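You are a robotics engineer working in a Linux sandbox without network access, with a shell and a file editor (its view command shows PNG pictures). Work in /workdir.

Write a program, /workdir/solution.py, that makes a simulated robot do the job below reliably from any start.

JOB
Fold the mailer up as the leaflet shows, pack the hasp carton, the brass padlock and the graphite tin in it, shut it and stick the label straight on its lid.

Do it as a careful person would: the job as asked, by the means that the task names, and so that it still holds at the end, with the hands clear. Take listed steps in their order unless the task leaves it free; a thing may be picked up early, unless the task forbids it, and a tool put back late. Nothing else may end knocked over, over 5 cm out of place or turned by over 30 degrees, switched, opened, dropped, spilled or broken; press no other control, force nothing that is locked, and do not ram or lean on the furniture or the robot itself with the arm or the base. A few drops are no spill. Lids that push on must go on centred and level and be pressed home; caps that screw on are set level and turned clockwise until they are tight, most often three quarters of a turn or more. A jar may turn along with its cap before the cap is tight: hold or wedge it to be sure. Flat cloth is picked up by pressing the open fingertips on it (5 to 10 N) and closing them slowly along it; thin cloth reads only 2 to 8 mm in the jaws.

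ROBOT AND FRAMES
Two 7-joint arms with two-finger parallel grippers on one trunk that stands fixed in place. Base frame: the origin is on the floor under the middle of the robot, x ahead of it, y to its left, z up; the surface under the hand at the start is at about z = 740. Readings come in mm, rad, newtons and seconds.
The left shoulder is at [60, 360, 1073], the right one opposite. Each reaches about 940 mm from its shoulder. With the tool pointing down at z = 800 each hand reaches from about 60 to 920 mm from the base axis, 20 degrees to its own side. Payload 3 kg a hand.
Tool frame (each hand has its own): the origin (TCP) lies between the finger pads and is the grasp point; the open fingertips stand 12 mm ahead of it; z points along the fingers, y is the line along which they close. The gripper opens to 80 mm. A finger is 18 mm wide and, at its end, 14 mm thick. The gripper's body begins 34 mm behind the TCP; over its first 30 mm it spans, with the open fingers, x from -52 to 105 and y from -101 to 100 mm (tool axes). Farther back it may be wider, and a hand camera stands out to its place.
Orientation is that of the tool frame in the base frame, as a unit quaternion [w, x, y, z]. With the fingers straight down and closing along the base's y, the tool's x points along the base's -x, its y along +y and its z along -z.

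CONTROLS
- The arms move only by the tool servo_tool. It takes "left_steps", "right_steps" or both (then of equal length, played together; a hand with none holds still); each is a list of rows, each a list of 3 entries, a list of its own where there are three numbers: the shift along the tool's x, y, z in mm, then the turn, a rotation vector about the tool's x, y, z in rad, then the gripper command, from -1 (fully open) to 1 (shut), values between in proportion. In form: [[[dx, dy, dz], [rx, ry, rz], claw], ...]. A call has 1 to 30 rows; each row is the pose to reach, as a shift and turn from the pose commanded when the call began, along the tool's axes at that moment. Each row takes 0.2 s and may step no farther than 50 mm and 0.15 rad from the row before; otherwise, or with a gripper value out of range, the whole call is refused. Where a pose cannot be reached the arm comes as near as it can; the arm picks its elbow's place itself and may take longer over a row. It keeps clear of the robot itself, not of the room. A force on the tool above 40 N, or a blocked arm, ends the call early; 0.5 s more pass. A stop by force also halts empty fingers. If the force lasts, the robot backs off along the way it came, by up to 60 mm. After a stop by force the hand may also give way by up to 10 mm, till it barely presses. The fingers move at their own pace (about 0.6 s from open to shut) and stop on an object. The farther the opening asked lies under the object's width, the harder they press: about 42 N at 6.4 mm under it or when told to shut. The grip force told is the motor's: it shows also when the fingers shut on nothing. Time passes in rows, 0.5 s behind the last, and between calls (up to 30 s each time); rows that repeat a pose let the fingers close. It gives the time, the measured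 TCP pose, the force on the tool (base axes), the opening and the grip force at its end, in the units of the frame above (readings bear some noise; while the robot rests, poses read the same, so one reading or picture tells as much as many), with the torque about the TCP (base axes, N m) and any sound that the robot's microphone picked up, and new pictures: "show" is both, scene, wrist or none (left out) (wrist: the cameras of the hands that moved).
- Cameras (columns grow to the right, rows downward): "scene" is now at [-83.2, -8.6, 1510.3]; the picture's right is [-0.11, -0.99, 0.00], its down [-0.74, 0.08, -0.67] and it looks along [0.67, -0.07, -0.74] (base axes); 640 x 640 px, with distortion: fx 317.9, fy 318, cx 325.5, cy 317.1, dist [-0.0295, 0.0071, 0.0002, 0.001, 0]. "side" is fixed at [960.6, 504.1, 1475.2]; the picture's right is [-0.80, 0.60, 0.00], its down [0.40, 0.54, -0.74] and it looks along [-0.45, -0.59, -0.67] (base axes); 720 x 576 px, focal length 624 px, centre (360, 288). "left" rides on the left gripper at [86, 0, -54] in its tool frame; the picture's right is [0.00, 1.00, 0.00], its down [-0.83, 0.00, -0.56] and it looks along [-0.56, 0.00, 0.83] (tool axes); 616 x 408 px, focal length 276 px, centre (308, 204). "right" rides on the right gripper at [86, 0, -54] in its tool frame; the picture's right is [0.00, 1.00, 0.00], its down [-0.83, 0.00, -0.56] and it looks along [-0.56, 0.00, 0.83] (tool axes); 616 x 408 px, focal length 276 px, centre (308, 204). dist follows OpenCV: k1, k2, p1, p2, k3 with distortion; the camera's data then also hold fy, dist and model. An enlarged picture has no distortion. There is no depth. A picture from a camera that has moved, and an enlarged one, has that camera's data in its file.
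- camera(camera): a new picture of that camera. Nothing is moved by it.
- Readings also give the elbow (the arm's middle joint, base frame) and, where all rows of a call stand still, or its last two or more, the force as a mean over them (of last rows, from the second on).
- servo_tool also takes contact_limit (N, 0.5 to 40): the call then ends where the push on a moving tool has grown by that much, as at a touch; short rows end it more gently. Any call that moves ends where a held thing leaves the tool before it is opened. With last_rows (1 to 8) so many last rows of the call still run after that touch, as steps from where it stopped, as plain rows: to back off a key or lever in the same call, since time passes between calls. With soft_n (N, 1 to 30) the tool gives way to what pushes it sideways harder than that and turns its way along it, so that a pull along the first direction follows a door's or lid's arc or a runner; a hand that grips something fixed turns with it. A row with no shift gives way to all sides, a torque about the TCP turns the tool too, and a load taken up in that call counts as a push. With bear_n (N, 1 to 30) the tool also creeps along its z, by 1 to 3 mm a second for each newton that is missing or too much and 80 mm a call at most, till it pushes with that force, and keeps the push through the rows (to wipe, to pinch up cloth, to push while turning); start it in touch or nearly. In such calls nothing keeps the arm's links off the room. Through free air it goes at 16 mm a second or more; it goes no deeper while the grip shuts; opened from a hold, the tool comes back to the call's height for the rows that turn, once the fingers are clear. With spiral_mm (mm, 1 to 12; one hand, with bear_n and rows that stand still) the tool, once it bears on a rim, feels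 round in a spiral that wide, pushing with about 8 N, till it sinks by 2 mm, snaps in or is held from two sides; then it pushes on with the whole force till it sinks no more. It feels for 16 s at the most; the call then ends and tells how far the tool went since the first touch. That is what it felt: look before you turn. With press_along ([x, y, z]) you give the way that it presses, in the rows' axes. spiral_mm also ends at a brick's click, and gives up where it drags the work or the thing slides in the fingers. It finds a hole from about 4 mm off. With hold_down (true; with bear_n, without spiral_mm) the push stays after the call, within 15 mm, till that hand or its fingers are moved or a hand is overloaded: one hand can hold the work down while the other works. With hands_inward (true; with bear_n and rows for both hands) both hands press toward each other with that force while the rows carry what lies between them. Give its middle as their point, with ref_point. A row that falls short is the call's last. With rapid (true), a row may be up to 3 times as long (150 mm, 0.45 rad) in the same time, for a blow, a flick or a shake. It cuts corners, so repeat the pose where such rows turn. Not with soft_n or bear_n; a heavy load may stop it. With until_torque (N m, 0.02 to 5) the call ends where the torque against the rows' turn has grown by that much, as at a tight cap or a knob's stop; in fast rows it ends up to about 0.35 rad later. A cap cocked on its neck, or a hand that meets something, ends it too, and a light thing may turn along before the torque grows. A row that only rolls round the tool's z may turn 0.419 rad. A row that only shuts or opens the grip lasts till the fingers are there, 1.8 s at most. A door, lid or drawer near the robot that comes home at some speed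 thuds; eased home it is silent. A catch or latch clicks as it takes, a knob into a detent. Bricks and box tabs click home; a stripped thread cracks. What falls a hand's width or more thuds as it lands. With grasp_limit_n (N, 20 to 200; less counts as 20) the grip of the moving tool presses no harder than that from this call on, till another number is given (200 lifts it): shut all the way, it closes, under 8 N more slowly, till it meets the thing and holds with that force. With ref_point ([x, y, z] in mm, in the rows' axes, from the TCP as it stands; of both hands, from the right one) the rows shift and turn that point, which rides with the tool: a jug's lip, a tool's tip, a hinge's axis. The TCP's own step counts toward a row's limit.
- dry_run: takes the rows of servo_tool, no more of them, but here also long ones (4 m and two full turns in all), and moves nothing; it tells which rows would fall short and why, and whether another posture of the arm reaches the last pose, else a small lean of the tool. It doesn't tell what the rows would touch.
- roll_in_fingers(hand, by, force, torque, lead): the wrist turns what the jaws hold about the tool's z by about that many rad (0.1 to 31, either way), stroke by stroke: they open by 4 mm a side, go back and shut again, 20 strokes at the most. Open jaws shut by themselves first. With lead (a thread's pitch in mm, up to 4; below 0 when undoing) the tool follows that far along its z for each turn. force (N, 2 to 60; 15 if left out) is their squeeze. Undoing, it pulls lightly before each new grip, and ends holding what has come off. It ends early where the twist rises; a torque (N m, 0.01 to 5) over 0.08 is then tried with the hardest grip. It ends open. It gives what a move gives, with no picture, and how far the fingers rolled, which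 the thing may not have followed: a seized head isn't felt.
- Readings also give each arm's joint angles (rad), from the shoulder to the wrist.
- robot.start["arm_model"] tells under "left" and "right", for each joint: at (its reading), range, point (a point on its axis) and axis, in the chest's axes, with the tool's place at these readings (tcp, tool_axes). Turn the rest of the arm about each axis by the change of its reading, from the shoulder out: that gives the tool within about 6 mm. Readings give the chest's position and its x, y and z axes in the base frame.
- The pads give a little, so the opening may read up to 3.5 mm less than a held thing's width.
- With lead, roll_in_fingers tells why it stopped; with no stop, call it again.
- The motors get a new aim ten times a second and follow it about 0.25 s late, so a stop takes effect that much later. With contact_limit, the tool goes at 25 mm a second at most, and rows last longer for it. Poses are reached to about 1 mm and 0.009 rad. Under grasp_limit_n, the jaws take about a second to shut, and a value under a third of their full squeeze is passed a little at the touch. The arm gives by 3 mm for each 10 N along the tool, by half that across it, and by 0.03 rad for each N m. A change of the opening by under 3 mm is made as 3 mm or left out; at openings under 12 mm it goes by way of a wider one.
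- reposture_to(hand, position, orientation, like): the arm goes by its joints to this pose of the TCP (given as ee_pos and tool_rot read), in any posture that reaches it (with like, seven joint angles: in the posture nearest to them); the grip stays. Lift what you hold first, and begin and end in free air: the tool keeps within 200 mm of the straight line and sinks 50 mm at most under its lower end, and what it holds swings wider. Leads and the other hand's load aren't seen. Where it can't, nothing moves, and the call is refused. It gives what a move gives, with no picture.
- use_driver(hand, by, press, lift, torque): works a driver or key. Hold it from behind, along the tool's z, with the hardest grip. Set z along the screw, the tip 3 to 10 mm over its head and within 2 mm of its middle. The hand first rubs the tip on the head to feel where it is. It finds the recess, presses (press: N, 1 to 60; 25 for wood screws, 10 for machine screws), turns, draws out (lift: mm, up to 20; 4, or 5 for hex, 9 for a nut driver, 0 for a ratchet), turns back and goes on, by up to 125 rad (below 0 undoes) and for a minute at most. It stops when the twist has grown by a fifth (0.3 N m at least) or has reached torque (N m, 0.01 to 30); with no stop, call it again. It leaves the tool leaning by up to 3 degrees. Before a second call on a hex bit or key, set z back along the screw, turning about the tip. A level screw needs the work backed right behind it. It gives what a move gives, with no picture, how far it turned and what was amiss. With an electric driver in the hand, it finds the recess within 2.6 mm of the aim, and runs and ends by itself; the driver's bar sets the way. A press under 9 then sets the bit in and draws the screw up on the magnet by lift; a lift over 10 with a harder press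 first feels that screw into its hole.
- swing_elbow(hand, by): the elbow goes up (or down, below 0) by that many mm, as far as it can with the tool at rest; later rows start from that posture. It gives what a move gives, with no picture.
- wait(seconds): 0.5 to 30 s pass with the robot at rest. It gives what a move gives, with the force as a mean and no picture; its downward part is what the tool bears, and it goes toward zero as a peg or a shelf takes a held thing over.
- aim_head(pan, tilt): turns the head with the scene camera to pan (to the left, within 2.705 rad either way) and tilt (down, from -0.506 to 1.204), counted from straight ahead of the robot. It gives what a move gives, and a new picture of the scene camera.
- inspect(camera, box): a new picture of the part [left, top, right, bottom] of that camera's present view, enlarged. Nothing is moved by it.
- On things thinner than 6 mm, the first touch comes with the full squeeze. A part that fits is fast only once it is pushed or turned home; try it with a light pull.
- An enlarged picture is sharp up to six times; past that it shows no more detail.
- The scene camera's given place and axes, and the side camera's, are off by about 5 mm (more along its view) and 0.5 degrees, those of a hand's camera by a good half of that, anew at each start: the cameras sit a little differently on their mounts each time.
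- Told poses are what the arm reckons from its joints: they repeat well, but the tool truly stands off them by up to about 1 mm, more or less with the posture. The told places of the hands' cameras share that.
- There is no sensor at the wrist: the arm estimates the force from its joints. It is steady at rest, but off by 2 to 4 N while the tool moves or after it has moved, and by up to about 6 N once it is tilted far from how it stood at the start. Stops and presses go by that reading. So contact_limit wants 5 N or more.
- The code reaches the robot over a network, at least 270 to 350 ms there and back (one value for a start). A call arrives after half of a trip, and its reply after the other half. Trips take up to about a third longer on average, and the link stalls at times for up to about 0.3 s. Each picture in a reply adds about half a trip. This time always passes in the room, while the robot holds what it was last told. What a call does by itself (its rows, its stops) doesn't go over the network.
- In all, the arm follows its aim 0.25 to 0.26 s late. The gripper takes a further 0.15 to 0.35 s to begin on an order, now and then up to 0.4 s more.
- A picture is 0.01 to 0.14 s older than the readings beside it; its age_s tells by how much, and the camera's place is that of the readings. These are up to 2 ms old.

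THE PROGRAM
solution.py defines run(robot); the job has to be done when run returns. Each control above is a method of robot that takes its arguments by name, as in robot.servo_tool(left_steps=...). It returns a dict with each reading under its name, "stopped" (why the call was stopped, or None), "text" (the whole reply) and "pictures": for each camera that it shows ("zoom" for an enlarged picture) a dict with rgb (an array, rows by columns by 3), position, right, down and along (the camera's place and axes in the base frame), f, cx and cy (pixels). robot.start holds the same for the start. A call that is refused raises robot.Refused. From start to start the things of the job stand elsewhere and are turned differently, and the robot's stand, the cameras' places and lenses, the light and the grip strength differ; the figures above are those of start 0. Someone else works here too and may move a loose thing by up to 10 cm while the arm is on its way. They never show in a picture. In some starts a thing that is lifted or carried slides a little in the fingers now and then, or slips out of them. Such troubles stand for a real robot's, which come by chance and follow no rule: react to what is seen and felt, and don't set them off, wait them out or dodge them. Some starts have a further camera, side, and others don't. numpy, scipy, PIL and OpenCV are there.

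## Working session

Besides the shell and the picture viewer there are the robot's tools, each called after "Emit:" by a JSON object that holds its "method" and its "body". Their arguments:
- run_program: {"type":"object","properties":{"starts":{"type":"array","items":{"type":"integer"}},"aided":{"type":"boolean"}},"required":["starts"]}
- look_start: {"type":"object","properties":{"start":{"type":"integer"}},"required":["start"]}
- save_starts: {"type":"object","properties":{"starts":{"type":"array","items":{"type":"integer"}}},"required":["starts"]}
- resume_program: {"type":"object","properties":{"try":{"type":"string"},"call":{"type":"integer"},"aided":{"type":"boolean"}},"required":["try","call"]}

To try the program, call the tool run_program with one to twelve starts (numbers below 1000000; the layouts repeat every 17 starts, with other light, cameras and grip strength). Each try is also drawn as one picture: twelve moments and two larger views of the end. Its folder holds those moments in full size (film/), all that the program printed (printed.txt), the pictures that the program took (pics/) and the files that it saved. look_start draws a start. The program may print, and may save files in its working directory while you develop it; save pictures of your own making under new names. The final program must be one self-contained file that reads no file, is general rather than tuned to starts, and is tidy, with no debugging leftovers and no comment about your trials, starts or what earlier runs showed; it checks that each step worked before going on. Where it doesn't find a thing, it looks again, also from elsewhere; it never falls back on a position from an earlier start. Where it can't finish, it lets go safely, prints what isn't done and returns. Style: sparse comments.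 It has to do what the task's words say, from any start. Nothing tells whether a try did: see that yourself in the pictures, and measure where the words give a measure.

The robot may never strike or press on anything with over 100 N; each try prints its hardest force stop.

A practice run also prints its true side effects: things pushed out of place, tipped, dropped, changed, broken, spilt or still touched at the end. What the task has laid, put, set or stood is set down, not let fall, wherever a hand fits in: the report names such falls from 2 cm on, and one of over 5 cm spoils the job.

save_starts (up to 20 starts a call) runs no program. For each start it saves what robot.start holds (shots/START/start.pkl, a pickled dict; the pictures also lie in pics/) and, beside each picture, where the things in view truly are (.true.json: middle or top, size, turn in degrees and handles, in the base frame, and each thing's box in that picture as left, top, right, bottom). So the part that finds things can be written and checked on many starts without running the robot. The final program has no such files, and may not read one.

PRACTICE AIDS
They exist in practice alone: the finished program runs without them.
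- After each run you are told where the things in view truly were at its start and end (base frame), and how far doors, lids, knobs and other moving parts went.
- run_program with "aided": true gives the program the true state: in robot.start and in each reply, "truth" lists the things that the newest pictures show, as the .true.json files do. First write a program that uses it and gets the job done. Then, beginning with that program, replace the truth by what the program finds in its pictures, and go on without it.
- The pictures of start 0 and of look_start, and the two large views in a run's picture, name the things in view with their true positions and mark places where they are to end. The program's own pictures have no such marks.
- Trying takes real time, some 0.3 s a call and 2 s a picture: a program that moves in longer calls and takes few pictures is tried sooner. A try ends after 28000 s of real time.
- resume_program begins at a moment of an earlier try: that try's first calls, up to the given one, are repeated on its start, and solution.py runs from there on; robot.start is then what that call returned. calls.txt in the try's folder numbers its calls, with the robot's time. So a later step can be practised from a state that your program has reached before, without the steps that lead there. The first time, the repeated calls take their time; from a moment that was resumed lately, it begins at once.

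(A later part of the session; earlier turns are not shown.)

```bash
cd /workdir && cat src/b_eyes.py
```

```text
# ---------------------------------------------------------------- pictures

class View:
    """A picture with its camera. Colours are told as warmth and greenness, counted from the table's."""

    def __init__(self, camera, picture, eyes):
        self.camera, self.mount = camera, eyes.mounts[camera]
        self.place = np.array(picture['position'])
        self.axes = unit(np.array([picture[k] for k in ('right', 'down', 'along')])).T
        self.f, self.centre = picture['f'], np.array([picture['cx'], picture['cy']]) - 0.5
        r, g, b = cv2.split(np.log(cv2.GaussianBlur(picture['rgb'].astype(np.float32), (0, 0), 1.2) + 6))
        colours = np.dstack([r - b, g - (r + b) / 2, (r + g + b) / 3])
        if camera not in eyes.table:
            greenish = colours[(colours[..., 1] > 0.08) & (colours[..., 0] < 0.35)]
            if len(greenish) < 5000:
                raise Trouble('the table is not in view')
            eyes.table[camera] = np.median(greenish, 0) * [1, 1, 0]
        self.colours = (colours - eyes.table[camera]).astype(np.float32)

    def eye(self, mount=None):
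        mount = self.mount if mount is None else mount
        return Frame(self.place + self.axes @ mount[:3], self.axes @ turn(mount[3:]))

    def sample(self, pixels):
        return cv2.remap(self.colours, pixels.astype(np.float32), None, cv2.INTER_LINEAR, borderValue=(9, 9, 0))

    def plan(self, frame, z, half, step):
        """The colours on the plane z of a frame; rows run along its x and columns along its y."""
        a = np.arange(-half, half + step / 2, step)
        q = self.eye().local(frame.point(np.stack(np.broadcast_arrays(a[:, None], a, z), -1)))
        return self.sample(q[..., :2] / np.maximum(q[..., 2:], 1) * self.f + self.centre)

    def outline(self):
        """Where card meets table: rays, their normals towards the table, and the angle from ray to ray."""
        warm = self.colours[..., 0]
        lines = cv2.findContours(np.uint8(warm > 0.25), cv2.RETR_LIST, cv2.CHAIN_APPROX_NONE)[0]
        x, y = np.concatenate([line[::3, 0] for line in lines if len(line) > 40] + [np.zeros((1, 2), int)]).T
        smooth = cv2.GaussianBlur(warm, (0, 0), 1.5)
        out = -unit(np.c_[cv2.Sobel(smooth, -1, 1, 0)[y, x], cv2.Sobel(smooth, -1, 0, 1)[y, x]] + 1e-9)
        across = self.sample(np.c_[x, y][:, None] + out[:, None] * np.arange(-5, 5)[:, None])
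        good = is_card(across[:, 0]) & is_table(across[:, -1])
        profile = across[good, :, 0]
        part = np.clip((profile - profile[:, -1:]) / (profile[:, :1] - profile[:, -1:]), 0, 1)
        pixels = np.c_[x, y][good] + out[good] * (part.sum(1)[:, None] - 5.5)
        rays = unit(np.c_[pixels - self.centre, np.full(len(pixels), self.f)])
        normals = unit(np.cross(np.cross(rays, np.c_[out[good], np.zeros(len(rays))]), rays))
        return rays, normals, 3 / self.f


def is_table(c):
    return (np.abs(c[..., 0]) < 0.22) & (np.abs(c[..., 1] - 0.02) < 0.08)


def is_card(c):
    return (np.abs(c[..., 0] - 0.58) < 0.3) & (np.abs(c[..., 1] + 0.07) < 0.09)


def is_grey(c):
    return (np.abs(c[..., 0] - 0.05) < 0.25) & (np.abs(c[..., 1] + 0.14) < 0.07)


def blobs(mask, half, step, bridge):
    """The outlines of a plan's patches in mm, the largest first, without gaps and spurs under bridge."""
    disc = cv2.getStructuringElement(cv2.MORPH_ELLIPSE, (int(bridge / step) | 1,) * 2)
    mask = cv2.morphologyEx(cv2.morphologyEx(cv2.medianBlur(np.uint8(mask), 3), cv2.MORPH_CLOSE, disc),
                            cv2.MORPH_OPEN, disc)
    lines = cv2.findContours(mask, cv2.RETR_EXTERNAL, cv2.CHAIN_APPROX_NONE)[0]
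    return sorted((np.float32(line[:, 0, ::-1] * step - half) for line in lines), key=cv2.contourArea, reverse=True)


def rectangle(points, frame):
    """The frame (x across the long sides) and the size of the least rectangle round points of a frame."""
    centre, (a, b), angle = cv2.minAreaRect(points)
    found = frame.moved([*centre, 0], angle + 90 * (a > b))
    return found.moved([0, 0, 0], 180 * (found.axes[:, 0] @ frame.axes[:, 0] < 0)), np.array(sorted((a, b)))


# ---------------------------------------------------------------- finding the mailer

def corners_of(frame, shape):
    return [frame.point(corners) for corners, _ in panels(shape)]


def silhouette(corners, eye):
    """Points along the mailer's outline: rays, outward normals, distances and their edges' two corners."""
    ends, owners, first = [], [], 0
    for i, panel in enumerate(corners):
        rays = unit(eye.local(panel))
        middle = unit(rays.sum(0))
        a = unit(np.cross(middle, Y + 0.01 * X))
        flat = rays @ np.c_[a, np.cross(middle, a)] / np.maximum(rays @ middle, 0.02)[:, None]
        hull = cv2.convexHull(np.float32(flat), clockwise=True, returnPoints=False)[:, 0] + first
        ends += zip(hull, np.roll(hull, -1))
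        owners += [i] * len(hull)
        first += len(panel)
    ends, owners, points = np.array(ends), np.array(owners), eye.local(np.concatenate(corners))
    a, b = points[ends[:, 0]], points[ends[:, 1]]
    normals = unit(np.cross(a, b))
    counts = np.ceil(norm(b - a, axis=1) / 4).astype(int)
    edge = np.repeat(np.arange(len(ends)), counts)
    along = (np.arange(len(edge)) - np.repeat(np.cumsum(counts) - counts, counts) + 0.5) / counts[edge]
    spots = a[edge] + (b - a)[edge] * along[:, None]
    outside = np.maximum.reduceat((spots + normals[edge]) @ normals.T, np.flatnonzero(np.diff(owners, prepend=-1)), 1)
    free = (outside > 0).all(1)
    return unit(spots[free]), normals[edge[free]], norm(spots[free], axis=1), ends[edge[free]]


Fit = namedtuple('Fit', 'frame shape mounts length share')
ON_TABLE = (15, 15, 0, 0, 0, 5)
IN_HAND = (8, 8, 8, 5, 4, 4)


def fit_mailer(views, frame, shape, play, loose, mount_play=(0,) * 6):
    """Fits the mailer's outline to the views.

    play, loose and mount_play tell how far the pose, the folds and the cameras may be off. Also gives the
    length of outline that matched, and its share of all that lies near.
    """
    cameras = sorted({view.camera for view in views})
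    spread = np.r_[play, [loose.get(k, 0) for k in FOLDS], np.tile(mount_play, len(cameras))].astype(float)
    free = np.flatnonzero(spread)
    outlines = [view.outline() for view in views]

    def model(x):
        full = np.zeros(len(spread))
        full[free] = x * spread[free]
        moved = Frame(frame.point(full[:3]), frame.axes @ turn(full[3:6]))
        folded = {k: shape[k] + by for k, by in zip(FOLDS, full[6:])}
        changes = dict(zip(cameras, full[6 + len(FOLDS):].reshape(-1, 6)))
        mounts = {view.camera: view.mount + changes[view.camera] for view in views}
        return moved, folded, mounts

    def misses(x, matches):
        moved, folded, mounts = model(x)
        points, found = np.concatenate(corners_of(moved, folded)), []
        for view, (rays, ends, depth) in zip(views, matches):
            q = view.eye(mounts[view.camera]).local(points)
            found.append((unit(np.cross(q[ends[:, 0]], q[ends[:, 1]])) * rays).sum(1) * depth)
        return np.concatenate(found)

    x = np.zeros(len(free))
    for scale in (12, 9, 7, 5, 4, 3, 2, 1.5, 1.2, 1, 1):
        moved, folded, mounts = model(x)
        corners, matches, gaps, lengths = corners_of(moved, folded), [], [], []
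        for view, (rays, normals, pitch) in zip(views, outlines):
            spots, outward, depth, ends = silhouette(corners, view.eye(mounts[view.camera]))
            k = (6 + 2 * scale) / np.median(depth)
            gap, i = cKDTree(np.c_[spots, k * outward]).query(np.c_[rays, k * normals])
            near = gap * depth[i] < 40
            matches.append((rays[near], ends[i[near]], depth[i[near]]))
            gaps.append((gap * depth[i])[near])
            lengths.append(pitch * depth[i[near]])
        miss, gaps, lengths = misses(x, matches), np.concatenate(gaps), np.concatenate(lengths)
        weights = lengths / 6 / (scale ** 2 + miss ** 2) / (1 + (gaps / (4 + 2 * scale)) ** 4)
        J = np.array([misses(x + 0.01 * d, matches) - miss for d in np.eye(len(x))]).T / 0.01
        x -= np.linalg.solve(J.T @ (weights[:, None] * J) + np.eye(len(x)), J.T @ (weights * miss) + x)
    length = lengths[(np.abs(miss) < 2) & (gaps < 8)].sum()
    return Fit(*model(x), length, length / (lengths[gaps < 20].sum() + 1))


def search_mailer(view, shape, near, reach, yaws):
    """The pose on the table, within reach of a place, at which the mailer's outline covers the most card."""
    step, size, eye, best = 3, 390, view.eye().origin, (-np.inf, None)
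    plan = view.plan(Frame.flat(near, 0), 0, reach + size, step)
    evidence = np.float32(is_card(plan)) - is_table(plan)
    for yaw in yaws:
        cover = np.zeros((2 * size // step + 1,) * 2, np.uint8)
        for panel in corners_of(Frame.flat(near, yaw), shape):
            cast = eye + (panel - eye) * ((eye[2] - TABLE) / (eye[2] - panel[:, 2:]))
            cv2.fillConvexPoly(cover, cv2.convexHull(np.int32((cast[:, 1::-1] - near[1::-1] + size) / step + 0.5)), 1)
        template = 2 * np.float32(cover) - cv2.dilate(cover, np.ones((11, 11), np.uint8))
        _, score, _, (column, row) = cv2.minMaxLoc(cv2.matchTemplate(evidence, template, cv2.TM_CCORR))
        best = max(best, (score, Frame.flat(near[:2] + step * np.array([row, column]) - reach, yaw)),
                   key=lambda b: b[0])
    return best[1]


# ---------------------------------------------------------------- finding the other things

def find_edge(view, y):
    """The x of the table's front edge, whose wooden rim is 15 mm wide."""
    plan = view.plan(Frame.flat((400, y), 0), 0, 300, 1)
    seam = ((plan[:-12, :, 0] > 0.8) & is_table(plan[12:])).sum(1)
    if seam.max() < 100:
        return None
    return 106 + np.flatnonzero(seam > 0.6 * seam.max()).mean() - 15


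def match_label(view, near, z, is_ground, play, least_y=-48):
    """The frame close to near in which the label's rim, from least_y on, stands out best from its ground."""
    x, y = np.abs(np.arange(-32, 32.5, 0.5))[:, None], np.arange(-48, 48.5, 0.5)
    within = [(x < 25 + by) & (np.abs(y) < 38 + by) & (y > least_y) for by in (-4, 0, 4)]
    template = np.float32(within[2] - 2.0 * within[1] + within[0])
    scores, frames = [], []
    for yaw in np.arange(-play, play + 0.1, 0.5):
        frame = near.moved([0, 0, 0], yaw)
        ground = np.float32(is_ground(view.plan(frame, z, 75, 0.5)))
        _, score, _, (column, row) = cv2.minMaxLoc(cv2.matchTemplate(ground, template, cv2.TM_CCORR))
        scores.append(score / (template > 0).sum())
        frames.append(frame.moved([row / 2 - 43, column / 2 - 27, 0]))
    best = np.flatnonzero(np.array(scores) >= max(0.55, max(scores) - 0.04))
    return frames[best[len(best) // 2]] if len(best) else None


def find_label(view, near, half):
    """The frame of the label on its feeder, with x towards the feeder's body."""
    step = 0.5 + 0.5 * (half > 200)
    plan = view.plan(near, LABEL_HEIGHT, half, step)
    table = plan[is_table(plan), 2]
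    if len(table) < 100:
        return None
    level = np.median(table)
    for line in blobs(is_grey(plan) & (plan[..., 2] > level + 0.25), half, step, 9)[:12]:
        frame, (width, length) = rectangle(line, near)
        behind = view.plan(frame.moved(70 * X), LABEL_HEIGHT, 30, 3)
        if abs(width - 50) < 9 and 67 < length < 106 and np.median(behind[..., 2]) < level:
            found = match_label(view, frame, LABEL_HEIGHT, lambda c: c[..., 2] < level + 0.25, 4)
            if found:
                return found
    return None


def find_laid_label(view, near):
    """The frame of the label on the lid. Its right end, which may still be held off the lid, does not count."""
    return match_label(view, near, LID_HEIGHT + 1, is_card, 24, -12)


def shine(c):
    """How much of a patch is bare steel."""
    return ((np.abs(c[..., 0] - 0.15) < 0.25) & (c[..., 1] < -0.06)).sum()


def find_good(view, name, near, half):
    """The frame under the middle of one of the goods, at near's height; its y is the way to grip it."""
    step = 0.5 + (half > 120)
    plan = view.plan(near, 9, half, step)
    warm, green = plan[..., 0], plan[..., 1]
    blue, yellow = (warm < -0.2) & (green < 0), (np.abs(warm - 1.2) < 0.75) & (green > 0.05)
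    by_blue = cv2.distanceTransform(cv2.medianBlur(np.uint8(~blue), 5), cv2.DIST_L2, 3) < 17 / step
    mask, wanted = {'carton': (blue | yellow & by_blue, (42, 90)), 'padlock': (yellow & ~by_blue, (40, 44)),
                    'tin': ((warm < 0.3) & (green > 0.15), (45, 49))}[name]
    for line in blobs(mask, half, step, 8)[:6]:
        frame, size = rectangle(line, near)
        if np.abs(size - wanted).max() > 13:
            continue
        if name == 'padlock':
            turns = [frame.moved([0, 0, 0], a) for a in (0, 90, 180, 270)]
            return max(turns, key=lambda f: shine(view.plan(f.moved(32 * X), 8, 13, 1)))
        return frame.moved([0, 0, 0], 90) if name == 'carton' else Frame(frame.origin, near.axes)
    return None


def find_grip(view, name, width, near, half):
    """The frame in which to grip one of the goods; it lies on the table only where both fingers reach the table."""
    found = find_good(view, name, Frame.flat(near.origin, near.yaw, BOARD_HEIGHT), half)
    around = found and view.plan(found, 0, 30, 2)
    if not found or is_table(around).sum() <= is_card(around).sum():
        return found
    found = find_good(view, name, Frame.flat(near.origin, near.yaw), half) or found
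    x, y = np.abs(np.arange(-50, 51, 2))[:, None], np.abs(np.arange(-50, 51, 2))

    def room(frame, across):
        return is_table(view.plan(frame, 0, 50, 2))[(x < across) & (np.abs(y - width / 2 - 17) < 10)].mean()

    turns = [Frame.flat(found.origin, found.yaw + by) for by in (range(-80, 91, 10) if name == 'tin' else [0])]
    best = max(turns, key=lambda frame: room(frame, 30) - 0.0002 * frame.angle(near))
    return Frame.flat(best.origin, best.yaw, 0 if room(best, 13) > 0.96 else BOARD_HEIGHT)


class Room:
    """How much free table there is round the flat mailer."""
    STEP, HALF = 3, 600

    def __init__(self, view, box, edge):
        self.frame, self.edge = Frame.flat(box.origin, 0), edge
        free = np.uint8(is_table(view.plan(self.frame, 0, self.HALF, self.STEP)))
        free[:int((edge + 25 - box.origin[0] + self.HALF) / self.STEP)] = 1
        self.outline = np.concatenate([between(np.r_[c[:len(c) // 2], c[:1]], 6)
                                       for c, _ in panels(dict.fromkeys(FOLDS, 0))])
        blank = np.zeros_like(free)
        for panel in corners_of(box, dict.fromkeys(FOLDS, 0)):
            cv2.fillConvexPoly(blank, cv2.convexHull(self.cells(panel)[:, ::-1].copy()), 1)
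        free = cv2.medianBlur(free | cv2.dilate(blank, np.ones((5, 5), np.uint8)), 5)
        self.distance = cv2.distanceTransform(free, cv2.DIST_L2, 5) * self.STEP

    def cells(self, points):
        return np.int32(np.clip(self.frame.local(points)[:, :2] + self.HALF, 0, 2 * self.HALF) / self.STEP)

    def clearance(self, points):
        return self.distance[tuple(self.cells(points).T)].min()

    def place(self, box, xs, y, reach):
        """A place square to the table with room round it and on the way there, near x = 490 and that y."""
        def worth(goal):
            on_way = min(self.clearance(box.towards(goal, k).point(self.outline)) for k in (0.25, 0.5, 0.75))
            return (min(self.clearance(goal.point(self.outline)), 40) + min(on_way, 12) * 3
                    - 0.15 * norm(goal.origin[:2] - (490, y)))

        return max((Frame.flat((x, box.origin[1] + by), 0) for x in xs for by in range(-reach, reach + 1, 10)),
                   key=worth)


class Eyes:
    """Takes enlarged pictures, and keeps what is known about the cameras."""

    def __init__(self, arms):
        self.arms, self.table = arms, {}
        self.mounts = {camera: np.zeros(6) for camera in ('scene', 'left', 'right')}
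        self.latest = dict(arms.robot.start['pictures'])
        self.seats = {}
        for s in SIDES:
            hand, picture = arms.pose(s), self.latest[NAME[s]]
            axes = np.array([picture[k] for k in ('right', 'down', 'along')]).T
            self.seats[NAME[s]] = s, hand.R.T @ (picture['position'] - hand.p), hand.R.T @ axes

    def aim_head(self, point):
        x, y, z = point - self.latest['scene']['position']
        reply = self.arms.call('aim_head', pan=np.arctan2(y, x), tilt=min(1.2, np.arctan2(-z, np.hypot(x, y))))
        self.latest['scene'] = reply['pictures']['scene']

    def see(self, camera, points):
        """A view enlarged about some points, or None if they lie outside the camera's picture."""
        picture = self.latest[camera]
        eye = Frame(picture['position'], np.array([picture[k] for k in ('right', 'down', 'along')]).T)
        if camera in self.seats:
            s, place, axes = self.seats[camera]
            hand = self.arms.pose(s)
            eye = Frame(hand.p + hand.R @ place, hand.R @ axes)
        q, size = eye.local(points), np.array(picture['rgb'].shape[1::-1])
        pixels = q[:, :2] / np.maximum(q[:, 2:], 1) * picture['f'] + [picture['cx'], picture['cy']]
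        low, high = np.clip(pixels.min(0) - 12, 0, size), np.clip(pixels.max(0) + 12, 0, size)
        if (high - low).min() < 30:
            return None
        half = size * np.clip(((high - low) / size).max(), 0.2, 1) / 2
        middle = np.clip((low + high) / 2, half, size - half)
        box = np.r_[middle - half, middle + half].round().astype(int).tolist()
        return View(camera, self.arms.call('inspect', camera=camera, box=box)['pictures']['zoom'], self)
```

```bash
cd /workdir && sed -n 1,330p src/c_job.py
```

```text
# ---------------------------------------------------------------- the job

# Folding the back wall by the lid: roll, back wall, lid's slope, slack along u, front wall.
BACK_FOLD = np.array([(36, 0, 0, 0, 80), (34, 10, 16, -1, 80), (30, 22, 30, -2, 80), (24, 42, 48, -3, 80),
                      (15, 62, 60, -3, 78), (6, 80, 70, -4, 74), (1, 98, 78, -5, 70), (0, 115, 86, -5, 65),
                      (0, 128, 92, -5, 61), (0, 138, 96, -5, 58), (0, 145, 98, -5, 57)], float)
# Creasing a side wall: roll, its angle, radius of the finger, lean of the hand.
SIDE_FOLD = [(26, -9, 116, 60), (24, 10, 112, 58), (21, 30, 108, 54), (18, 50, 102, 48), (14, 65, 100, 42),
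             (8, 80, 100, 38), (0, 94, 100, 35)]
SIDE_RISE = [(38, 135, 12), (42, 110, 13), (54, 102, 18), (66, 100, 25), (80, 100, 32), (92, 100, 35)]
# Squeezing its tabs in: the outer finger's v and z, the opening, lean of the hand.
SQUEEZE = [(95.5, 27, 32, 0), (97, 26, 24, -10), (98, 26, 18, -12), (98, 27, 14, -10), (94.3, 25, 8, 0)]
SETBACK = 84  # from the table's edge to the mailer's middle while the front wall is folded
Good = namedtuple('Good', 'title width force u v z roll')
GOODS = {'carton': Good('hasp carton', 36, 20, 2, -47, 18.5, -14),
         'padlock': Good('brass padlock', 40, 40, 6, 45, 18.5, 14),
         'tin': Good('graphite tin', 44, 40, 6, -3, 25, 0)}
Hold = namedtuple('Hold', 'side v lean wall roll frame')


class Job:
    def __init__(self, robot):
        self.arms = Arms(robot)
        self.eyes = Eyes(self.arms)
        self.box = self.place = Frame.flat((500, -80), 0)
        self.shape = dict.fromkeys(FOLDS, 0.0)
        self.outcomes = [{}]
        self.holder = self.edge = self.room = None

    # ------------------------------------------------------------ looking

    def views(self, frame):
        points = np.concatenate([c for folds in self.outcomes for c in corners_of(frame, {**self.shape, **folds})])
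        views = [view for view in (self.eyes.see(camera, points) for camera in self.eyes.mounts) if view]
        if not views:
            raise Trouble('the mailer is out of sight')
        return views

    def expect(self, names, *angles):
        """Notes how the folds about to be worked may stand afterwards, the wanted way first."""
        self.outcomes = [dict(zip(names, np.atleast_1d(a))) for a in angles]

    def fit(self, frame, play=ON_TABLE, slack=2, bent={}):
        views = self.views(frame)
        fits = [fit_mailer(views, frame, {**self.shape, **folds, **bent}, play,
                           {k: 12 if k in folds else slack for k in FOLDS}) for folds in self.outcomes]
        return max(fits, key=lambda fit: fit.length + 30 * (fit is fits[0]))

    def look(self):
        """Finds the mailer on the table anew, and how the folds stand that were last worked."""
        for elsewhere in (False, True):
            fit = self.fit(self.box)
            if not sound(fit):
                wide = self.eyes.see('scene', self.box.point([(-330, -330, 0), (330, 330, 0), (-330, 330, 0)]))
                found = search_mailer(wide, fit.shape, self.box.origin, 150, self.box.yaw + np.arange(-48, 49, 4))
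                fit = max(fit, self.fit(found), key=lambda fit: fit.length)
            if sound(fit):
                self.box, self.shape, self.outcomes = fit.frame, fit.shape, [{}]
                return self.box
            if not elsewhere:
                self.clear_hands()
        raise Trouble('the mailer is not to be seen as expected')

    def look_in_hand(self, before=None):
        """Where the tipped mailer hangs in the holding hand."""
        s, v, _, _, roll, _ = self.holder
        self.check_pinch(s, 'front wall')
        wanted, low = before or self.box.rolled(roll), ('outer', -np.sign(roll))
        fit = self.fit(wanted, IN_HAND, 5, {low: max(self.shape[low], abs(roll) * 0.5)})
        if (not sound(fit) or fit.frame.distance(wanted, [(-56, v, 48)]) > 8
                or fit.frame.angle(wanted) > (5 if before else 9)):
            raise Trouble('the mailer slipped in the fingers')
        self.shape.update({k: fit.shape[k] for k in self.outcomes[0]})
        self.outcomes = [{}]
        return fit.frame

    def survey(self):
        """Finds the flat mailer and the table's edge, and measures the cameras' places on it."""
        self.eyes.aim_head(self.box.origin)
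        self.clear_hands()
        area = [(x, y, TABLE) for x in (260, 860) for y in (-620, 460)]
        scene = self.eyes.see('scene', area)
        found = search_mailer(scene, self.shape, self.box.origin, 270, range(-60, 61, 4))
        self.box = fit_mailer([scene], found, self.shape, ON_TABLE, {}).frame
        self.clear_hands()
        views, points = self.views(self.box), np.concatenate(corners_of(self.box, self.shape))
        for camera, v, z in ((130, 170, 210), (180, 130, 260)):
            self.arms.move({s: [Frame.flat(self.box.origin, 0).pose([10, v * s, z], tool(camera * s), 80)]
                            for s in SIDES})
            views += [self.eyes.see(NAME[s], points) for s in SIDES]
        self.clear_hands()
        views = [view for view in views + [self.eyes.see('scene', points)] if view]
        fit = fit_mailer(views, self.box, self.shape, ON_TABLE, {}, (3, 3, 4, 0.4, 0.4, 0.4))
        if fit.share < 0.85 or fit.length < 4000:
            raise Trouble('the flat mailer was not seen well')
        self.box = fit.frame
        self.eyes.mounts.update(fit.mounts)
        scene = self.eyes.see('scene', area)
        self.edge = find_edge(scene, self.box.origin[1])
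        if self.edge is None:
            raise Trouble("the table's edge was not seen")
        self.room = Room(scene, self.box, self.edge)

    # ------------------------------------------------------------ coming and going

    def parking(self, s, R, gap):
        x, y, _ = self.box.origin
        return Pose(np.array([np.clip(x, 440, 520), y + 320 * s, TABLE + 450]) + 150 * R[:, 2], R, gap)

    def ready(self, s, way):
        """Turns a hand, high beside the mailer, to suit a way."""
        now = self.arms.aim[s]
        parked = self.parking(s, now.R, way[0].gap)
        try:
            if norm(parked.p - now.p) > 15:
                self.arms.move({s: [parked]}, step=45)
            if len(way) == 1 and norm(rotvec(now.R.T @ way[0].R)) < 0.1:
                return
        except OutOfReach:
            if self.arms.aim[s].p[2] < TABLE + 200:
                raise
        self.arms.swing(s, [self.parking(s, way[0].R, way[0].gap)] + way)

    def park(self, s):
        self.ready(s, [self.parking(s, tool(90 * s), self.arms.aim[s].gap)])

    def withdraw(self, s):
        """Lets go, backs out along the fingers and parks."""
        pose = self.arms.aim[s]
        if pose.p[2] < TABLE + 280:
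            if pose.gap < 20 and self.arms.width(s) > 1:
                self.arms.set_gap(s, max(45, self.arms.width(s) + 10))
            back = self.arms.aim[s].shifted(-65 * pose.R[:, 2])
            with suppress(OutOfReach):
                self.arms.move({s: [back, back.shifted(40 * Z)]}, step=25)
        self.park(s)

    def clear_hands(self):
        for s in SIDES:
            if not self.holder or s != self.holder.side:
                self.withdraw(s)
        self.let_go()

    def approach(self, ways):
        """Brings hands to the first poses of their ways, and looks again from there."""
        for s, way in ways.items():
            self.ready(s, way(self.box))
        for _ in range(3):
            before = self.box
            self.arms.move({s: way(before)[:1] for s, way in ways.items()})
            if self.look().distance(before) < 8:
                return self.box
        raise Trouble('the mailer does not stay in its place')

    def check_pinch(self, s, part, low=1.5, high=5):
        if not low < self.arms.width(s) < high:
            raise Trouble(f'the {NAME[s]} hand does not hold the {part}')

    # ------------------------------------------------------------ holding the mailer by its front wall

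    def holding(self, roll, wall=None):
        s, v, lean, usual, _, frame = self.holder
        return on_front(frame.rolled(roll), s, v, 0, wall or usual, lean=lean)

    def hold(self, s, v=72, lean=0, wall=90, aside=0):
        """Pinches the front wall and slides the mailer to the working place, or so far to the left of it."""
        if self.holder and self.holder[:2] == (s, s * v) and self.arms.width(s) > 1.5:
            return
        self.let_go()
        rest, place = self.shape['front'], self.place.moved(aside * Y)

        def grip(F, gap, up=0, part=0):
            return on_front(F, s, s * v, gap, rest + part * (wall - rest), up, lean)

        F = self.approach({s: lambda F: [grip(F, 50, 55), grip(F, 50), grip(place.rolled(-26 * s), 0, 0, 1)]})
        if not self.arms.move({s: [grip(F, 50, 30), grip(F, 50)]}, step=10, contact_limit=12):
            raise Trouble(f'the {NAME[s]} hand met something at the front wall')
        self.arms.set_gap(s, 0, grasp_limit_n=200)
        self.check_pinch(s, 'front wall')
        self.holder = Hold(s, s * v, lean, wall, 0, place)
        self.arms.move({s: [grip(F.towards(place, k), 0, 0, k) for k in np.arange(1, 5) / 4]}, step=12)
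        self.box, self.shape['front'] = place, wall
        if self.look().distance(place) > 9 or not self.holder:
            raise Trouble('the mailer is not held squarely')

    def tip(self, roll):
        """Rolls the held mailer so that one side comes off the table."""
        s, start = self.holder.side, self.holder.roll
        self.holder = self.holder._replace(roll=roll)
        if roll != start:
            self.arms.move({s: [self.holding(r) for r in np.linspace(start, roll, 7)[1:]]})
        return self.look_in_hand()

    def let_go(self):
        """Lays the held mailer flat, lets its front wall spring back and parks the hand."""
        if not self.holder:
            return
        s, roll = self.holder.side, self.holder.roll
        way = [self.holding(r) for r in np.linspace(roll, 0, 7)[1:]] * bool(roll)
        if not self.locked(RIGHT):
            way.append(self.holding(0, 80))
            self.shape['front'] = 80
        self.holder = None
        if way:
            self.arms.move({s: way}, contact_limit=12)
        # The card can cling to a pad; sliding down along the wall frees it.
        pose = self.arms.aim[s].opened(22)
        deeper = pose.shifted(10 * pose.R[:, 2])
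        self.arms.move({s: [pose, pose, deeper, deeper, deeper.opened(50), deeper.opened(50)]}, step=4)
        self.withdraw(s)

    def slide(self, aside=0):
        """Slides the open mailer to the working place, or beside it, unless it is there."""
        if self.box.distance(self.place.moved(aside * Y)) > 30 and self.lift() > 85:
            self.hold(RIGHT, aside=aside)
            self.let_go()
            self.look()

    def locked(self, s):
        return self.shape['outer', s] > 80 and self.shape['inner', s] > 75

    # ------------------------------------------------------------ folding

    def push_to_edge(self):
        """Squares the flat mailer to the table's edge, with its front wall standing out over it."""
        for _ in range(4):
            F = self.box
            if abs(F.origin[0] - self.edge - SETBACK) < 6 and abs(F.yaw) < 4:
                return
            goal = self.room.place(F, [self.edge + SETBACK], F.origin[1], 30)
            ends = {s: np.sign(F.local(F.point(100 * s * Y) * 2 - goal.point(100 * s * Y))[0] + 3) for s in SIDES}
            F = self.approach({s: lambda F, s=s: [behind_side(F, s, 78 * ends[s], z) for z in (110, 0)]
                               for s in SIDES})
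            self.arms.move({s: [behind_side(F, s, 78 * ends[s], z) for z in (40, 12)] for s in SIDES})
            # The fingertips feel for the table, and then skim just above it.
            self.arms.move({s: [behind_side(F, s, 78 * ends[s], -2)] * 3 for s in SIDES}, step=4)
            skim = {s: self.arms.pose(s).p[2] - self.arms.aim[s].p[2] - 0.6 for s in SIDES}
            self.arms.move({s: [behind_side(F, s, 78 * ends[s], skim[s])]
                            + [behind_side(F.towards(goal, k), s, 66.8 * ends[s], skim[s]) for k in np.arange(9) / 8]
                            for s in SIDES}, step=12)
            self.arms.move({s: [behind_side(goal, s, 70 * ends[s], z) for z in (skim[s], 110)] for s in SIDES})
            self.box = goal
            self.look()
        raise Trouble("the mailer does not come square to the table's edge")

    def fold_front(self):
        self.push_to_edge()
        self.clear_hands()
        move = self.arms.move

        def under(F):
            return [under_front(F, u, z) for u, z in ((-115, 110), (-130, 30), (-124, -2), (-106, -20))]

        F = self.approach({RIGHT: lambda F: [on_bottom(F, 110), on_bottom(F, 0)],
                           LEFT: lambda F: under(F) + [against_front(F, 90), against_front(F, 143)]})
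        if abs(F.origin[0] - self.edge - SETBACK) > 9 or abs(F.yaw) > 6:
            raise Trouble("the mailer has left the table's edge")
        move({RIGHT: [on_bottom(F, 8)]})
        unloaded = self.arms.force(RIGHT)
        move({RIGHT: [on_bottom(F, 1)]}, step=3)
        missing = 16 - (self.arms.force(RIGHT) - unloaded)[2]
        move({RIGHT: [on_bottom(F, 1 - np.clip(missing / 4.2, -2, 4))]})
        self.expect(['front'], 80, 40, 0)
        move({LEFT: under(F)[1:]})
        move({LEFT: [under_front(F, u, z) for u, z in ((-105, -13), (-105, -5), (-104, 5), (-101, 16), (-96, 26))]
              + [against_front(F, a) for a in (*range(45, 136, 10), 143)]}, step=8)
        self.arms.wait(6)
        move({LEFT: [against_front(F, a) for a in (125, 110, 95, 80, 65, 55)]
              + [under_front(F, -100, 80), under_front(F, -80, 140, 60)]})
        self.park(LEFT)
        move({RIGHT: [on_bottom(F, 15), on_bottom(F, 150)]})
        self.park(RIGHT)
        self.look()
        if self.shape['front'] < 60:
            raise Trouble('the front wall does not stand')
        self.place = self.room.place(self.box, np.arange(self.edge + SETBACK, 560, 10), -70, 160)

    def fold_back(self):
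        """The left hand takes the lid by its wing and drives the back wall over with it."""
        self.hold(RIGHT, -60, -10, 80)
        F, back = self.box, max(0, self.shape['back'])
        first = [np.interp(back, BACK_FOLD[:, 1], column) for column in BACK_FOLD.T]
        first[2] = back + self.shape['lid']
        keys = [first] + [k for k in BACK_FOLD if k[1] > back + 5]

        def both(keys):
            return {LEFT: [on_wing(F.rolled(k[0]), k[1], k[2], 0, du=k[3]) for k in keys],
                    RIGHT: [self.holding(k[0], k[4]) for k in keys]}

        self.ready(LEFT, [on_wing(F.rolled(first[0]), *first[1:3], 80, 90)] + both(keys[::3])[LEFT])
        G = self.tip(first[0])
        self.arms.move({LEFT: [on_wing(G, *first[1:3], 80, out) for out in (90, 0)]})
        self.arms.set_gap(LEFT, 0)
        self.check_pinch(LEFT, 'lid wing')
        self.holder = self.holder._replace(roll=0)
        self.expect(['back', 'lid'], (74, -19), (40, -12), (5, 0))
        self.arms.move(both(between(keys, 3)), step=49)
        self.arms.wait(6)
        self.arms.move(both(between([keys[-1], (0, 78, 60, 0, 80)], 10)), step=49)
        self.arms.set_gap(LEFT, 60)
        self.clear_hands()
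        self.look()
        if self.shape['back'] < 62:
            raise Trouble('the back wall does not stand')

    def fold_ears(self, s):
        self.hold(-s)
        sweep, retreat = range(0, 151, 15), (135, 120, 105, 90)
        back, front = ('back ear', s), ('front ear', s)

        def behind(G):
            return [at_back_ear(G, s, 0, 26, up, radius) for up, radius in ((70, 130), (10, 75), (0, 42))]

        G = self.box.rolled(26 * s)
        self.ready(s, behind(G)[:1] + [ear(G, s, a) for ear in (at_back_ear, at_front_ear) for a in (0, 75, 150)])
        G = self.tip(26 * s)
        if self.shape[back] < 76:
            self.expect([back], 85, 45, 0)
            self.arms.move({s: behind(G) + [at_back_ear(G, s, a) for a in sweep]})
            self.arms.wait(4)
            self.arms.move({s: [at_back_ear(G, s, a) for a in retreat]
                            + [at_back_ear(G, s, 80, 16), at_back_ear(G, s, 80, 20, 35)]})
        self.arms.move({s: [at_front_ear(G, s, 0, 22, 50)]})
        G = self.look_in_hand(G)
        self.expect([front], 85, 45, 0)
        self.arms.move({s: [at_front_ear(G, s, 0, 22)] + [at_front_ear(G, s, a) for a in sweep]})
        self.arms.wait(4)
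        self.arms.move({s: [at_front_ear(G, s, a) for a in retreat]
```

```bash
cd /workdir && sed -n 331,700p src/c_job.py; cat src/d_run.py; cat solution.py; cat sm; cat build
```

```text
                        + [at_front_ear(G, s, 80, 16), at_front_ear(G, s, 80, 20, 70)]})
        self.park(s)
        self.look_in_hand(G)
        if min(self.shape[back], self.shape[front]) < 70:
            raise Trouble(f'the {NAME[s]} ears are not folded in')

    def crease_side(self, s):
        """Bends a side wall up, so that a finger can get under it afterwards."""
        self.hold(-s)
        F, keys = self.box, between(SIDE_FOLD, 3)

        def under(G):
            return [under_side(G, s, *k) for k in ((40, 190, 40), (15, 170, 55), (-12, 150, 60), (-9, 116, 60))]

        self.ready(s, under(F.rolled(26 * s))[::3] + [under_side(F, s, *SIDE_RISE[-1])])
        self.arms.move({s: under(self.tip(26 * s))})
        self.holder = self.holder._replace(roll=0)
        self.expect([('outer', s)], 46, 22, 0)
        self.arms.move({s: [under_side(F.rolled(k[0] * s), s, *k[1:]) for k in keys],
                        -s: [self.holding(k[0] * s) for k in keys]}, step=49)
        self.arms.wait(2)
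        self.arms.move({s: [under_side(F, s, *k) for k in SIDE_RISE[::-1]]})
        self.withdraw(s)
        self.look()
        if self.shape['outer', s] < 36:
            raise Trouble(f'the {NAME[s]} wall is not creased')

    def clamp_ears(self):
        """The left hand presses the left ears down, which draws the front and back walls upright."""
        self.let_go()
        F = self.approach({LEFT: lambda F: [over_ears(F, 110, 80, 0, 40), over_ears(F, 53, 50)]})
        self.arms.move({LEFT: [over_ears(F, 80, 80, 0, 20), over_ears(F, 68, 80)]})
        keys = ((59, 80, 3), (57.5, 72, 2), (56, 63, 1), (54.5, 54, 0), (53, 50, 0))
        self.arms.move({LEFT: [over_ears(F, *k) for k in keys for _ in range(3)]}, step=4)
        self.expect(['front', 'back'], (88, 88), (80, 73))

    def lock_side(self, s):
        """Rolls a side wall over the ears and squeezes its tabs into their slots."""
        if s == RIGHT:
            self.clamp_ears()
        else:
            self.hold(RIGHT)
        move = self.arms.move

        def rise(F):
            if self.shape['top', s] > 25:
                return [astride_side(F, s, *k) for k in ((175, 100, 80, 35), (150, 62, 80, 35), (135, 45, 80, 35))]
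            return ([under_side(F, s, 50, 190, 12)] + [under_side(F, s, *k) for k in SIDE_RISE]
                    + [under_side(F, s, 105, 97, 35, 35)])

        F = self.approach({s: lambda F: rise(F)[::3] + [astride_side(F, s, 98, 26, 18, -12)]})
        walls = (88, 88) if s == LEFT else (80, 73)
        self.expect(['front', 'back', ('front ear', s), ('back ear', s), ('outer', s), ('top', s), ('inner', s)],
                    (90,) * 7, (*walls, 85, 85, 52, 50, 55), (*walls, 85, 85, 46, 6, 2))
        move({s: rise(F)}, step=15)
        roof = between([(105, 49.5, 50, 35), (96, 47, 50, 35), (95.5, 42, 50, 20), (95.5, 34, 42, 8)], 4)
        move({s: [astride_side(F, s, *k) for k in [(105, 49.5, 50, 35)] + roof]}, step=6)
        clicks = self.arms.clicks
        for _ in range(6):
            for k in SQUEEZE:
                move({s: [astride_side(F, s, *k)] * 3}, step=5, swivel=3.5)
            if self.arms.width(s) < 16.5:
                # Pinched, the tabs stand over their slots and the fingers drag them in; the palm seats them.
                move({s: [astride_side(F, s, 94.3, 18, 8, 0)]}, step=2, contact_limit=20)
                move({s: [astride_side(F, s, 97.5, 24, 17, 0)] * 3}, step=5)
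                move({s: [astride_side(F, s, 97.5, 6, 17, 0)]}, step=3, contact_limit=20)
                move({s: [astride_side(F, s, 97.5, 26, 17, 0)]}, step=8)
            if self.arms.clicks > clicks:
                del self.outcomes[1:]
                break
        if s == RIGHT:
            # Ears that the clamp has opened would block the left wall, so the fingertips push them back.
            keys = ((70, 0), (70, 28), (48, 28), (48, -2), (48, 28), (100, 50))
            move({LEFT: [over_ears(F, z, 50, 0, out, 76) for z, out in keys]}, step=10)
        move({s: [astride_side(F, s, 105, z, 32, 0) for z in (26, 26, 26, 110)]})
        self.park(s)
        if s == RIGHT:
            self.park(LEFT)
        self.look()
        if not self.locked(s):
            raise Trouble(f'the {NAME[s]} wall is not locked')

    def lift(self):
        """How far the lid stands above shut."""
        return 180 - self.shape['back'] - self.shape['lid']

    def crease_flap(self):
        self.hold(RIGHT)
        start, peak, rest = (self.lift(), self.shape['flap']), (150, 100), (122, 52)
        F = self.approach({LEFT: lambda F: [on_flap(F, LEFT, *start, 50, 80), on_flap(F, LEFT, *start, 0),
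                                            on_flap(F, LEFT, *peak, 0)]})
        start = self.lift(), self.shape['flap']
        self.arms.move({LEFT: [on_flap(F, LEFT, *start, 50, back) for back in (20, 0)]})
        self.arms.set_gap(LEFT, 0)
        self.check_pinch(LEFT, 'tuck flap')
        self.expect(['lid', 'flap'], (-27, 50), (-22, 25), (-19, 0))
        self.arms.move({LEFT: [on_flap(F, LEFT, *k, 0) for k in between([start, peak], 12)]})
        self.arms.wait(1)
        self.arms.move({LEFT: [on_flap(F, LEFT, *k, 0) for k in between([peak, rest], 6)]})
        self.arms.set_gap(LEFT, 40)
        self.clear_hands()
        self.look()
        if self.shape['flap'] < 35:
            raise Trouble('the tuck flap is not creased')

    # ------------------------------------------------------------ packing

    def good_near(self, camera, name, near, half):
        view = self.eyes.see(camera, near.point([(x, y, 10) for x in (-half, half) for y in (-half, half)]))
        return view and find_grip(view, name, GOODS[name].width, near, half)

    def packed(self, spot):
        return bool(spot) and np.all(np.abs(self.box.local(spot.origin)[:2]) < (50, 82))

    def search_good(self, name):
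        for u, v in ((50, 330), (0, 90), (200, 420), (-100, 450)):
            near = Frame.flat(self.place.point([u, v, 0]), 0)
            found = self.good_near('scene', name, near, 200)
            if not found:
                self.arms.move({LEFT: [near.pose([-40, 0, 300], tool(150), 60)]})
                found = self.good_near('left', name, near, 200)
                self.park(LEFT)
            if found:
                return found
        raise Trouble(f'the {GOODS[name].title} was not found')

    def pack(self, name):
        good, move = GOODS[name], self.arms.move
        self.let_go()

        def grip(spot, z, gap=good.width + 20):
            return spot.pose(z * Z, tool((spot.yaw - 45) % 180 + 45 - spot.yaw), gap, (0, 0, 6))

        def put(up, gap=0):
            u = good.u - 14 * (name == 'padlock' and grip(spot, 0).R[:, 0] @ spot.axes[:, 0] < 0)
            return self.box.pose([u, good.v, good.z + up], turn(good.roll * X) @ tool(180), gap, (0, 0, 6))

        spot = self.search_good(name)
        u, v, _ = self.place.local(spot.origin)
        if not self.packed(spot) and -180 < u < 260 and v < 230:
            self.slide(max(-135, v - 245))
        self.ready(LEFT, [grip(spot, 100), grip(spot, 8), put(0)])
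        for _ in range(3):
            if self.packed(spot):
                return
            move({LEFT: [grip(spot, 100)]})
            before, spot = spot, self.good_near('left', name, spot, 115)
            if not spot:
                raise Trouble(f'the {good.title} is no longer where it was seen')
            if norm(spot.origin - before.origin) < 15:
                break
        self.look()
        move({LEFT: [grip(spot, 100), grip(spot, 60)]})
        if not move({LEFT: [grip(spot, 8)]}, step=8, contact_limit=8):
            raise Trouble(f'the hand met something beside the {good.title}')
        self.arms.set_gap(LEFT, 0, grasp_limit_n=good.force)
        self.check_pinch(LEFT, good.title, good.width - 4, good.width + 3)
        via = self.box.pose([-10, 150, 90], tool(175), 0)
        if not (move({LEFT: [grip(spot, 30, 0), grip(spot, 85, 0), via, put(70), put(22)]}, step=22, carrying=True)
                and self.arms.width(LEFT) > 10):
            raise Trouble(f'the {good.title} slipped from the fingers')
        move({LEFT: [put(0)]}, step=6, carrying=True, contact_limit=8)
        self.arms.set_gap(LEFT, good.width + 5)
        move({LEFT: [put(up, good.width + 5) for up in (30, 130)]})
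        inside = self.packed(self.good_near('left', name, self.box, 110))
        self.park(LEFT)
        if not inside:
            raise Trouble(f'the {good.title} is not in the mailer')

    # ------------------------------------------------------------ shutting

    def fold_wing(self, s):
        """One hand steadies the lid by its flap while the other sweeps a wing in."""
        def sweep(F, angles, off=0):
            return [behind_wing(F, s, self.lift(), a, off) for a in angles]

        def steady(F, gap, back=0):
            return on_flap(F, -s, self.lift(), self.shape['flap'], gap, back)

        self.slide()
        F = self.approach({s: lambda F: [sweep(F, [0], 25)[0].shifted(F.axes @ [0, 70 * s, 40])] + sweep(F, (0, 150)),
                           -s: lambda F: [steady(F, 50, 80), steady(F, 0)]})
        self.arms.move({-s: [steady(F, 50, 20), steady(F, 50)], s: sweep(F, [0], 12)})
        self.arms.set_gap(-s, 0, grasp_limit_n=200)
        self.check_pinch(-s, 'tuck flap')
        self.expect([('wing', s)], 88, 45, 0)
        self.arms.move({s: sweep(F, (*range(0, 121, 15), 130, 140, 152))})
        self.arms.wait(3)
        clear = sweep(F, [90], 12)[0]
        self.arms.move({s: sweep(F, (135, 120, 105, 90)) + [clear, clear.shifted(F.axes @ [0, 80 * s, 60])]})
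        self.arms.set_gap(-s, 40)
        self.arms.move({-s: [steady(F, 40, 70)]})
        for side in SIDES:
            self.park(side)
        self.look()
        if self.shape['wing', s] < 72:
            raise Trouble(f'the {NAME[s]} wing is not folded')

    def shut(self):
        """The left hand bends the flap in behind the front wall while the right one backs the mailer."""
        move = self.arms.move

        def push(F, lifts, off=0):
            return [over_corner(F, lift, self.shape['flap'] + 5, 8, off) for lift in lifts]

        def backing(F):
            return [behind_box(F, *k) for k in ((-10, 190, -270), (30, 80, -160), (20, 10, -60), (10,), (3,), ())]

        self.slide()
        start = max(self.lift(), 58)
        F = self.approach({LEFT: lambda F: [push(F, [start], 12)[0].shifted(40 * Z), over_corner(F, 34, 108)],
                           RIGHT: backing})
        self.expect(['lid', 'flap'], (90, 90), (72, 100), (52, 62), (35, 60), (10, 50), (-27, 50))
        move({LEFT: push(F, [start], 12)})
        move({LEFT: push(F, np.linspace(start, 55, 8)) + [over_corner(F, 45, 58)]}, step=12)
        move({LEFT: [over_corner(F, 41, 68)]}, step=5)
        move({RIGHT: backing(F)[1:]})
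        for k in ((38, 80), (36, 95), (34, 111), (28, 111), (21, 107)):
            move({LEFT: [over_corner(F, *k)]}, step=5)
        move({LEFT: [on_lid(F, 16, -20), on_lid(F, 11, -12)]}, step=4, contact_limit=20)
        move({RIGHT: backing(F)[3::-1]})
        move({LEFT: [on_lid(F, 5, -3), on_lid(F, -2, 1)]}, step=3, contact_limit=15)
        self.arms.wait(5)
        move({LEFT: [on_lid(F, 8, 0), F.pose([-40, 0, 200], tool(90), 40)]})
        for s in SIDES:
            self.park(s)
        self.look()
        if self.lift() > 5:
            raise Trouble('the lid does not stay shut')

    # ------------------------------------------------------------ labelling

    def label_near(self, camera, near, half):
        view = self.eyes.see(camera, near.point([(x, y, LABEL_HEIGHT) for x in (-half, half) for y in (-half, half)]))
        return view and find_label(view, near, half)

    def search_label(self):
        for u, v in ((60, -340), (160, -240), (0, -450)):
            near = Frame.flat(self.place.point([u, v, 0]), 0)
            found = self.label_near('scene', near, 260)
            if not found:
                self.arms.move({RIGHT: [near.pose([0, 0, 330], tool(-135), 32)]})
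                found = self.label_near('right', near, 260)
            if found:
                return found
        raise Trouble('the label was not found')

    def take_label(self):
        """Pinches the label's near right corner and peels it off the feeder."""
        move, G = self.arms.move, self.search_label()
        self.ready(RIGHT, [G.pose([0, 0, 200], tool(180), 32), at_label(G, -22, 80, 32),
                           at_label(self.box, -42, 73, 0)])
        for _ in range(3):
            move({RIGHT: [G.pose([0, 0, 200], tool(180), 32)]})
            before, G = G, self.label_near('right', G, 110)
            if not G:
                raise Trouble('the label is no longer where it was seen')
            if norm(G.origin - before.origin) < 15:
                break
        move({RIGHT: [at_label(G, -45, 150, 32), at_label(G, -45, 80, 32)]})
        move({RIGHT: [at_label(G, -22, 80, 32)]}, step=12)
        move({RIGHT: [at_label(G, -22, z, gap) for z, gap in ((80, 22), (81, 14), (82, 7), (82, 0)) for _ in (0, 1)]},
             grasp_limit_n=30)
        peel = ((-22, 86), (-21, 92), (-19, 100), (-16, 108), (-13, 116), (-13, 130))
        if not move({RIGHT: [at_label(G, *k, 0) for k in peel]}, step=3, contact_limit=8):
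            raise Trouble('the label does not come off the feeder')
        move({RIGHT: [at_label(G, -22, 160, 0)]})
        return G

    def lay_label(self, L):
        """Lays the held label loosely on the lid at L, and corrects for how it sits in the fingers."""
        move, H = self.arms.move, L
        above = L.pose([0, 10, 280], tool(90, 15, -90), 0)
        self.ready(LEFT, [above, on_label(L, 0, 60)])
        move({RIGHT: [at_label(H, -26, 160, 0)]}, step=25)
        move({LEFT: [above]})
        for left in (2, 1, 0):
            move({RIGHT: [at_label(H, -13, 110, 0)]}, step=12)
            move({RIGHT: [at_label(H, y, z, 0) for y, z in ((-13, 98), (-18, 88), (-21, 80), (-22, 73))]}, step=3)
            laid = self.laid_label(L)
            if not laid or not left or laid.angle(L) < 1.6 and norm(laid.origin - L.origin) < 5:
                return H, laid
            move({RIGHT: [at_label(H, y, z, 0) for y, z in ((-18, 88), (-13, 110))]}, step=4)
            H = H.carried(laid, L)

    def laid_label(self, L):
        view = self.eyes.see('left', L.point([(x, y, LID_HEIGHT) for x in (-75, 75) for y in (-75, 75)]))
        return view and find_laid_label(view, L)

    def stick_label(self):
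        move = self.arms.move
        self.look()
        feeder = self.take_label()
        H, L = self.lay_label(self.look().moved(-20 * Y))
        if not L and self.label_near('scene', feeder, 110):
            raise Trouble('the label stayed on the feeder')
        L = L or H
        move({LEFT: [on_label(L, 0, 150, 120)]})
        for x in (14, -14, 0):
            move({LEFT: [on_label(L, x, 80), on_label(L, x, 66)]})
            move({LEFT: [on_label(L, x, 52)]}, step=3, contact_limit=6)
            if x:
                move({LEFT: [on_label(L, x, 72)]})
        move({RIGHT: [at_label(H, -19, 77, 10)] * 3})
        move({RIGHT: [at_label(H, -42, 77, 10), at_label(H, -55, 80, 10)]}, step=3)
        move({RIGHT: [at_label(H, -200, 190, 10)]})
        self.park(RIGHT)
        move({LEFT: [on_label(L, 0, 90), L.pose([0, 0, 110], tool(180), 0)]})
        for gap in (0, 26, 49):
            for x in (0, 16, -16):
                move({LEFT: [L.pose([x, 0, z], tool(180), gap) for z in (72, 72, 66, 62, 59, 56.5, 56.5, 56.5, 72)]})
        move({LEFT: [L.pose([0, 10, 280], tool(90, 15, -90), 49)]})
        stuck = self.laid_label(L)
        self.clear_hands()
        if not stuck or stuck.angle(self.look()) > 5:
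            print('Not done: the label is not seen to lie straight on the lid.')


def sound(fit):
    return fit.share > 0.7 and fit.length > 250


def steps_of(job):
    return [('find the flat mailer', job.survey),
            ('fold the front wall', job.fold_front),
            ('fold the back wall', job.fold_back),
            ('fold the left ears', lambda: job.fold_ears(LEFT)),
            ('fold the right ears', lambda: job.fold_ears(RIGHT)),
            ('crease the right wall', lambda: job.crease_side(RIGHT)),
            ('lock the right wall', lambda: job.lock_side(RIGHT)),
            ('crease the left wall', lambda: job.crease_side(LEFT)),
            ('lock the left wall', lambda: job.lock_side(LEFT)),
            ('crease the tuck flap', job.crease_flap),
            *((f'pack the {good.title}', lambda name=name: job.pack(name)) for name, good in GOODS.items()),
            ('fold the left wing', lambda: job.fold_wing(LEFT)),
            ('fold the right wing', lambda: job.fold_wing(RIGHT)),
            ('shut the lid', job.shut),
            ('stick the label', job.stick_label)]


def attempt(job, step):
    """Tries a step up to five times; after a failure the hands let go and the mailer is looked for again."""
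    for left in range(4, -1, -1):
        try:
            step()
            return True
        except Trouble as trouble:
            print(trouble)
        try:
            job.clear_hands()
            if left and job.room:
                job.look()
        except Trouble as trouble:
            print(trouble)
    return False


def run(robot):
    job = Job(robot)
    steps = steps_of(job)
    for i, (_, step) in enumerate(steps):
        if not attempt(job, step):
            print('Not done:', '; '.join(title for title, _ in steps[i:]))
            return
    print('The mailer is folded, packed, shut and labelled.')
import sys; sys.path.insert(0,'/workdir')
import dev
run=dev.runner()
#!/bin/bash
# sm RUN : troubles and end of each try of a run
for d in $(ls -d runs/$1* | sort -V); do echo "## $d: $(grep '^==' $d/log.txt | grep -v '^== end' | tail -1)"; grep -v '^  \|^== [0-9D]' $d/log.txt | cut -c1-${2:-200}; grep 'BAD\|RESCUED' $d/log.txt | cut -c1-${2:-200} | head -${3:-3}; done
#!/bin/bash
cat src/*.py > final.py; python3 -m pyflakes final.py 2>/dev/null; awk 'length>120{print FILENAME": "FNR" too long"}' final.py
```

```bash
cd /workdir && ./build && rm -rf src_074 && cp -r src src_074
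```

```text
(no output)
```

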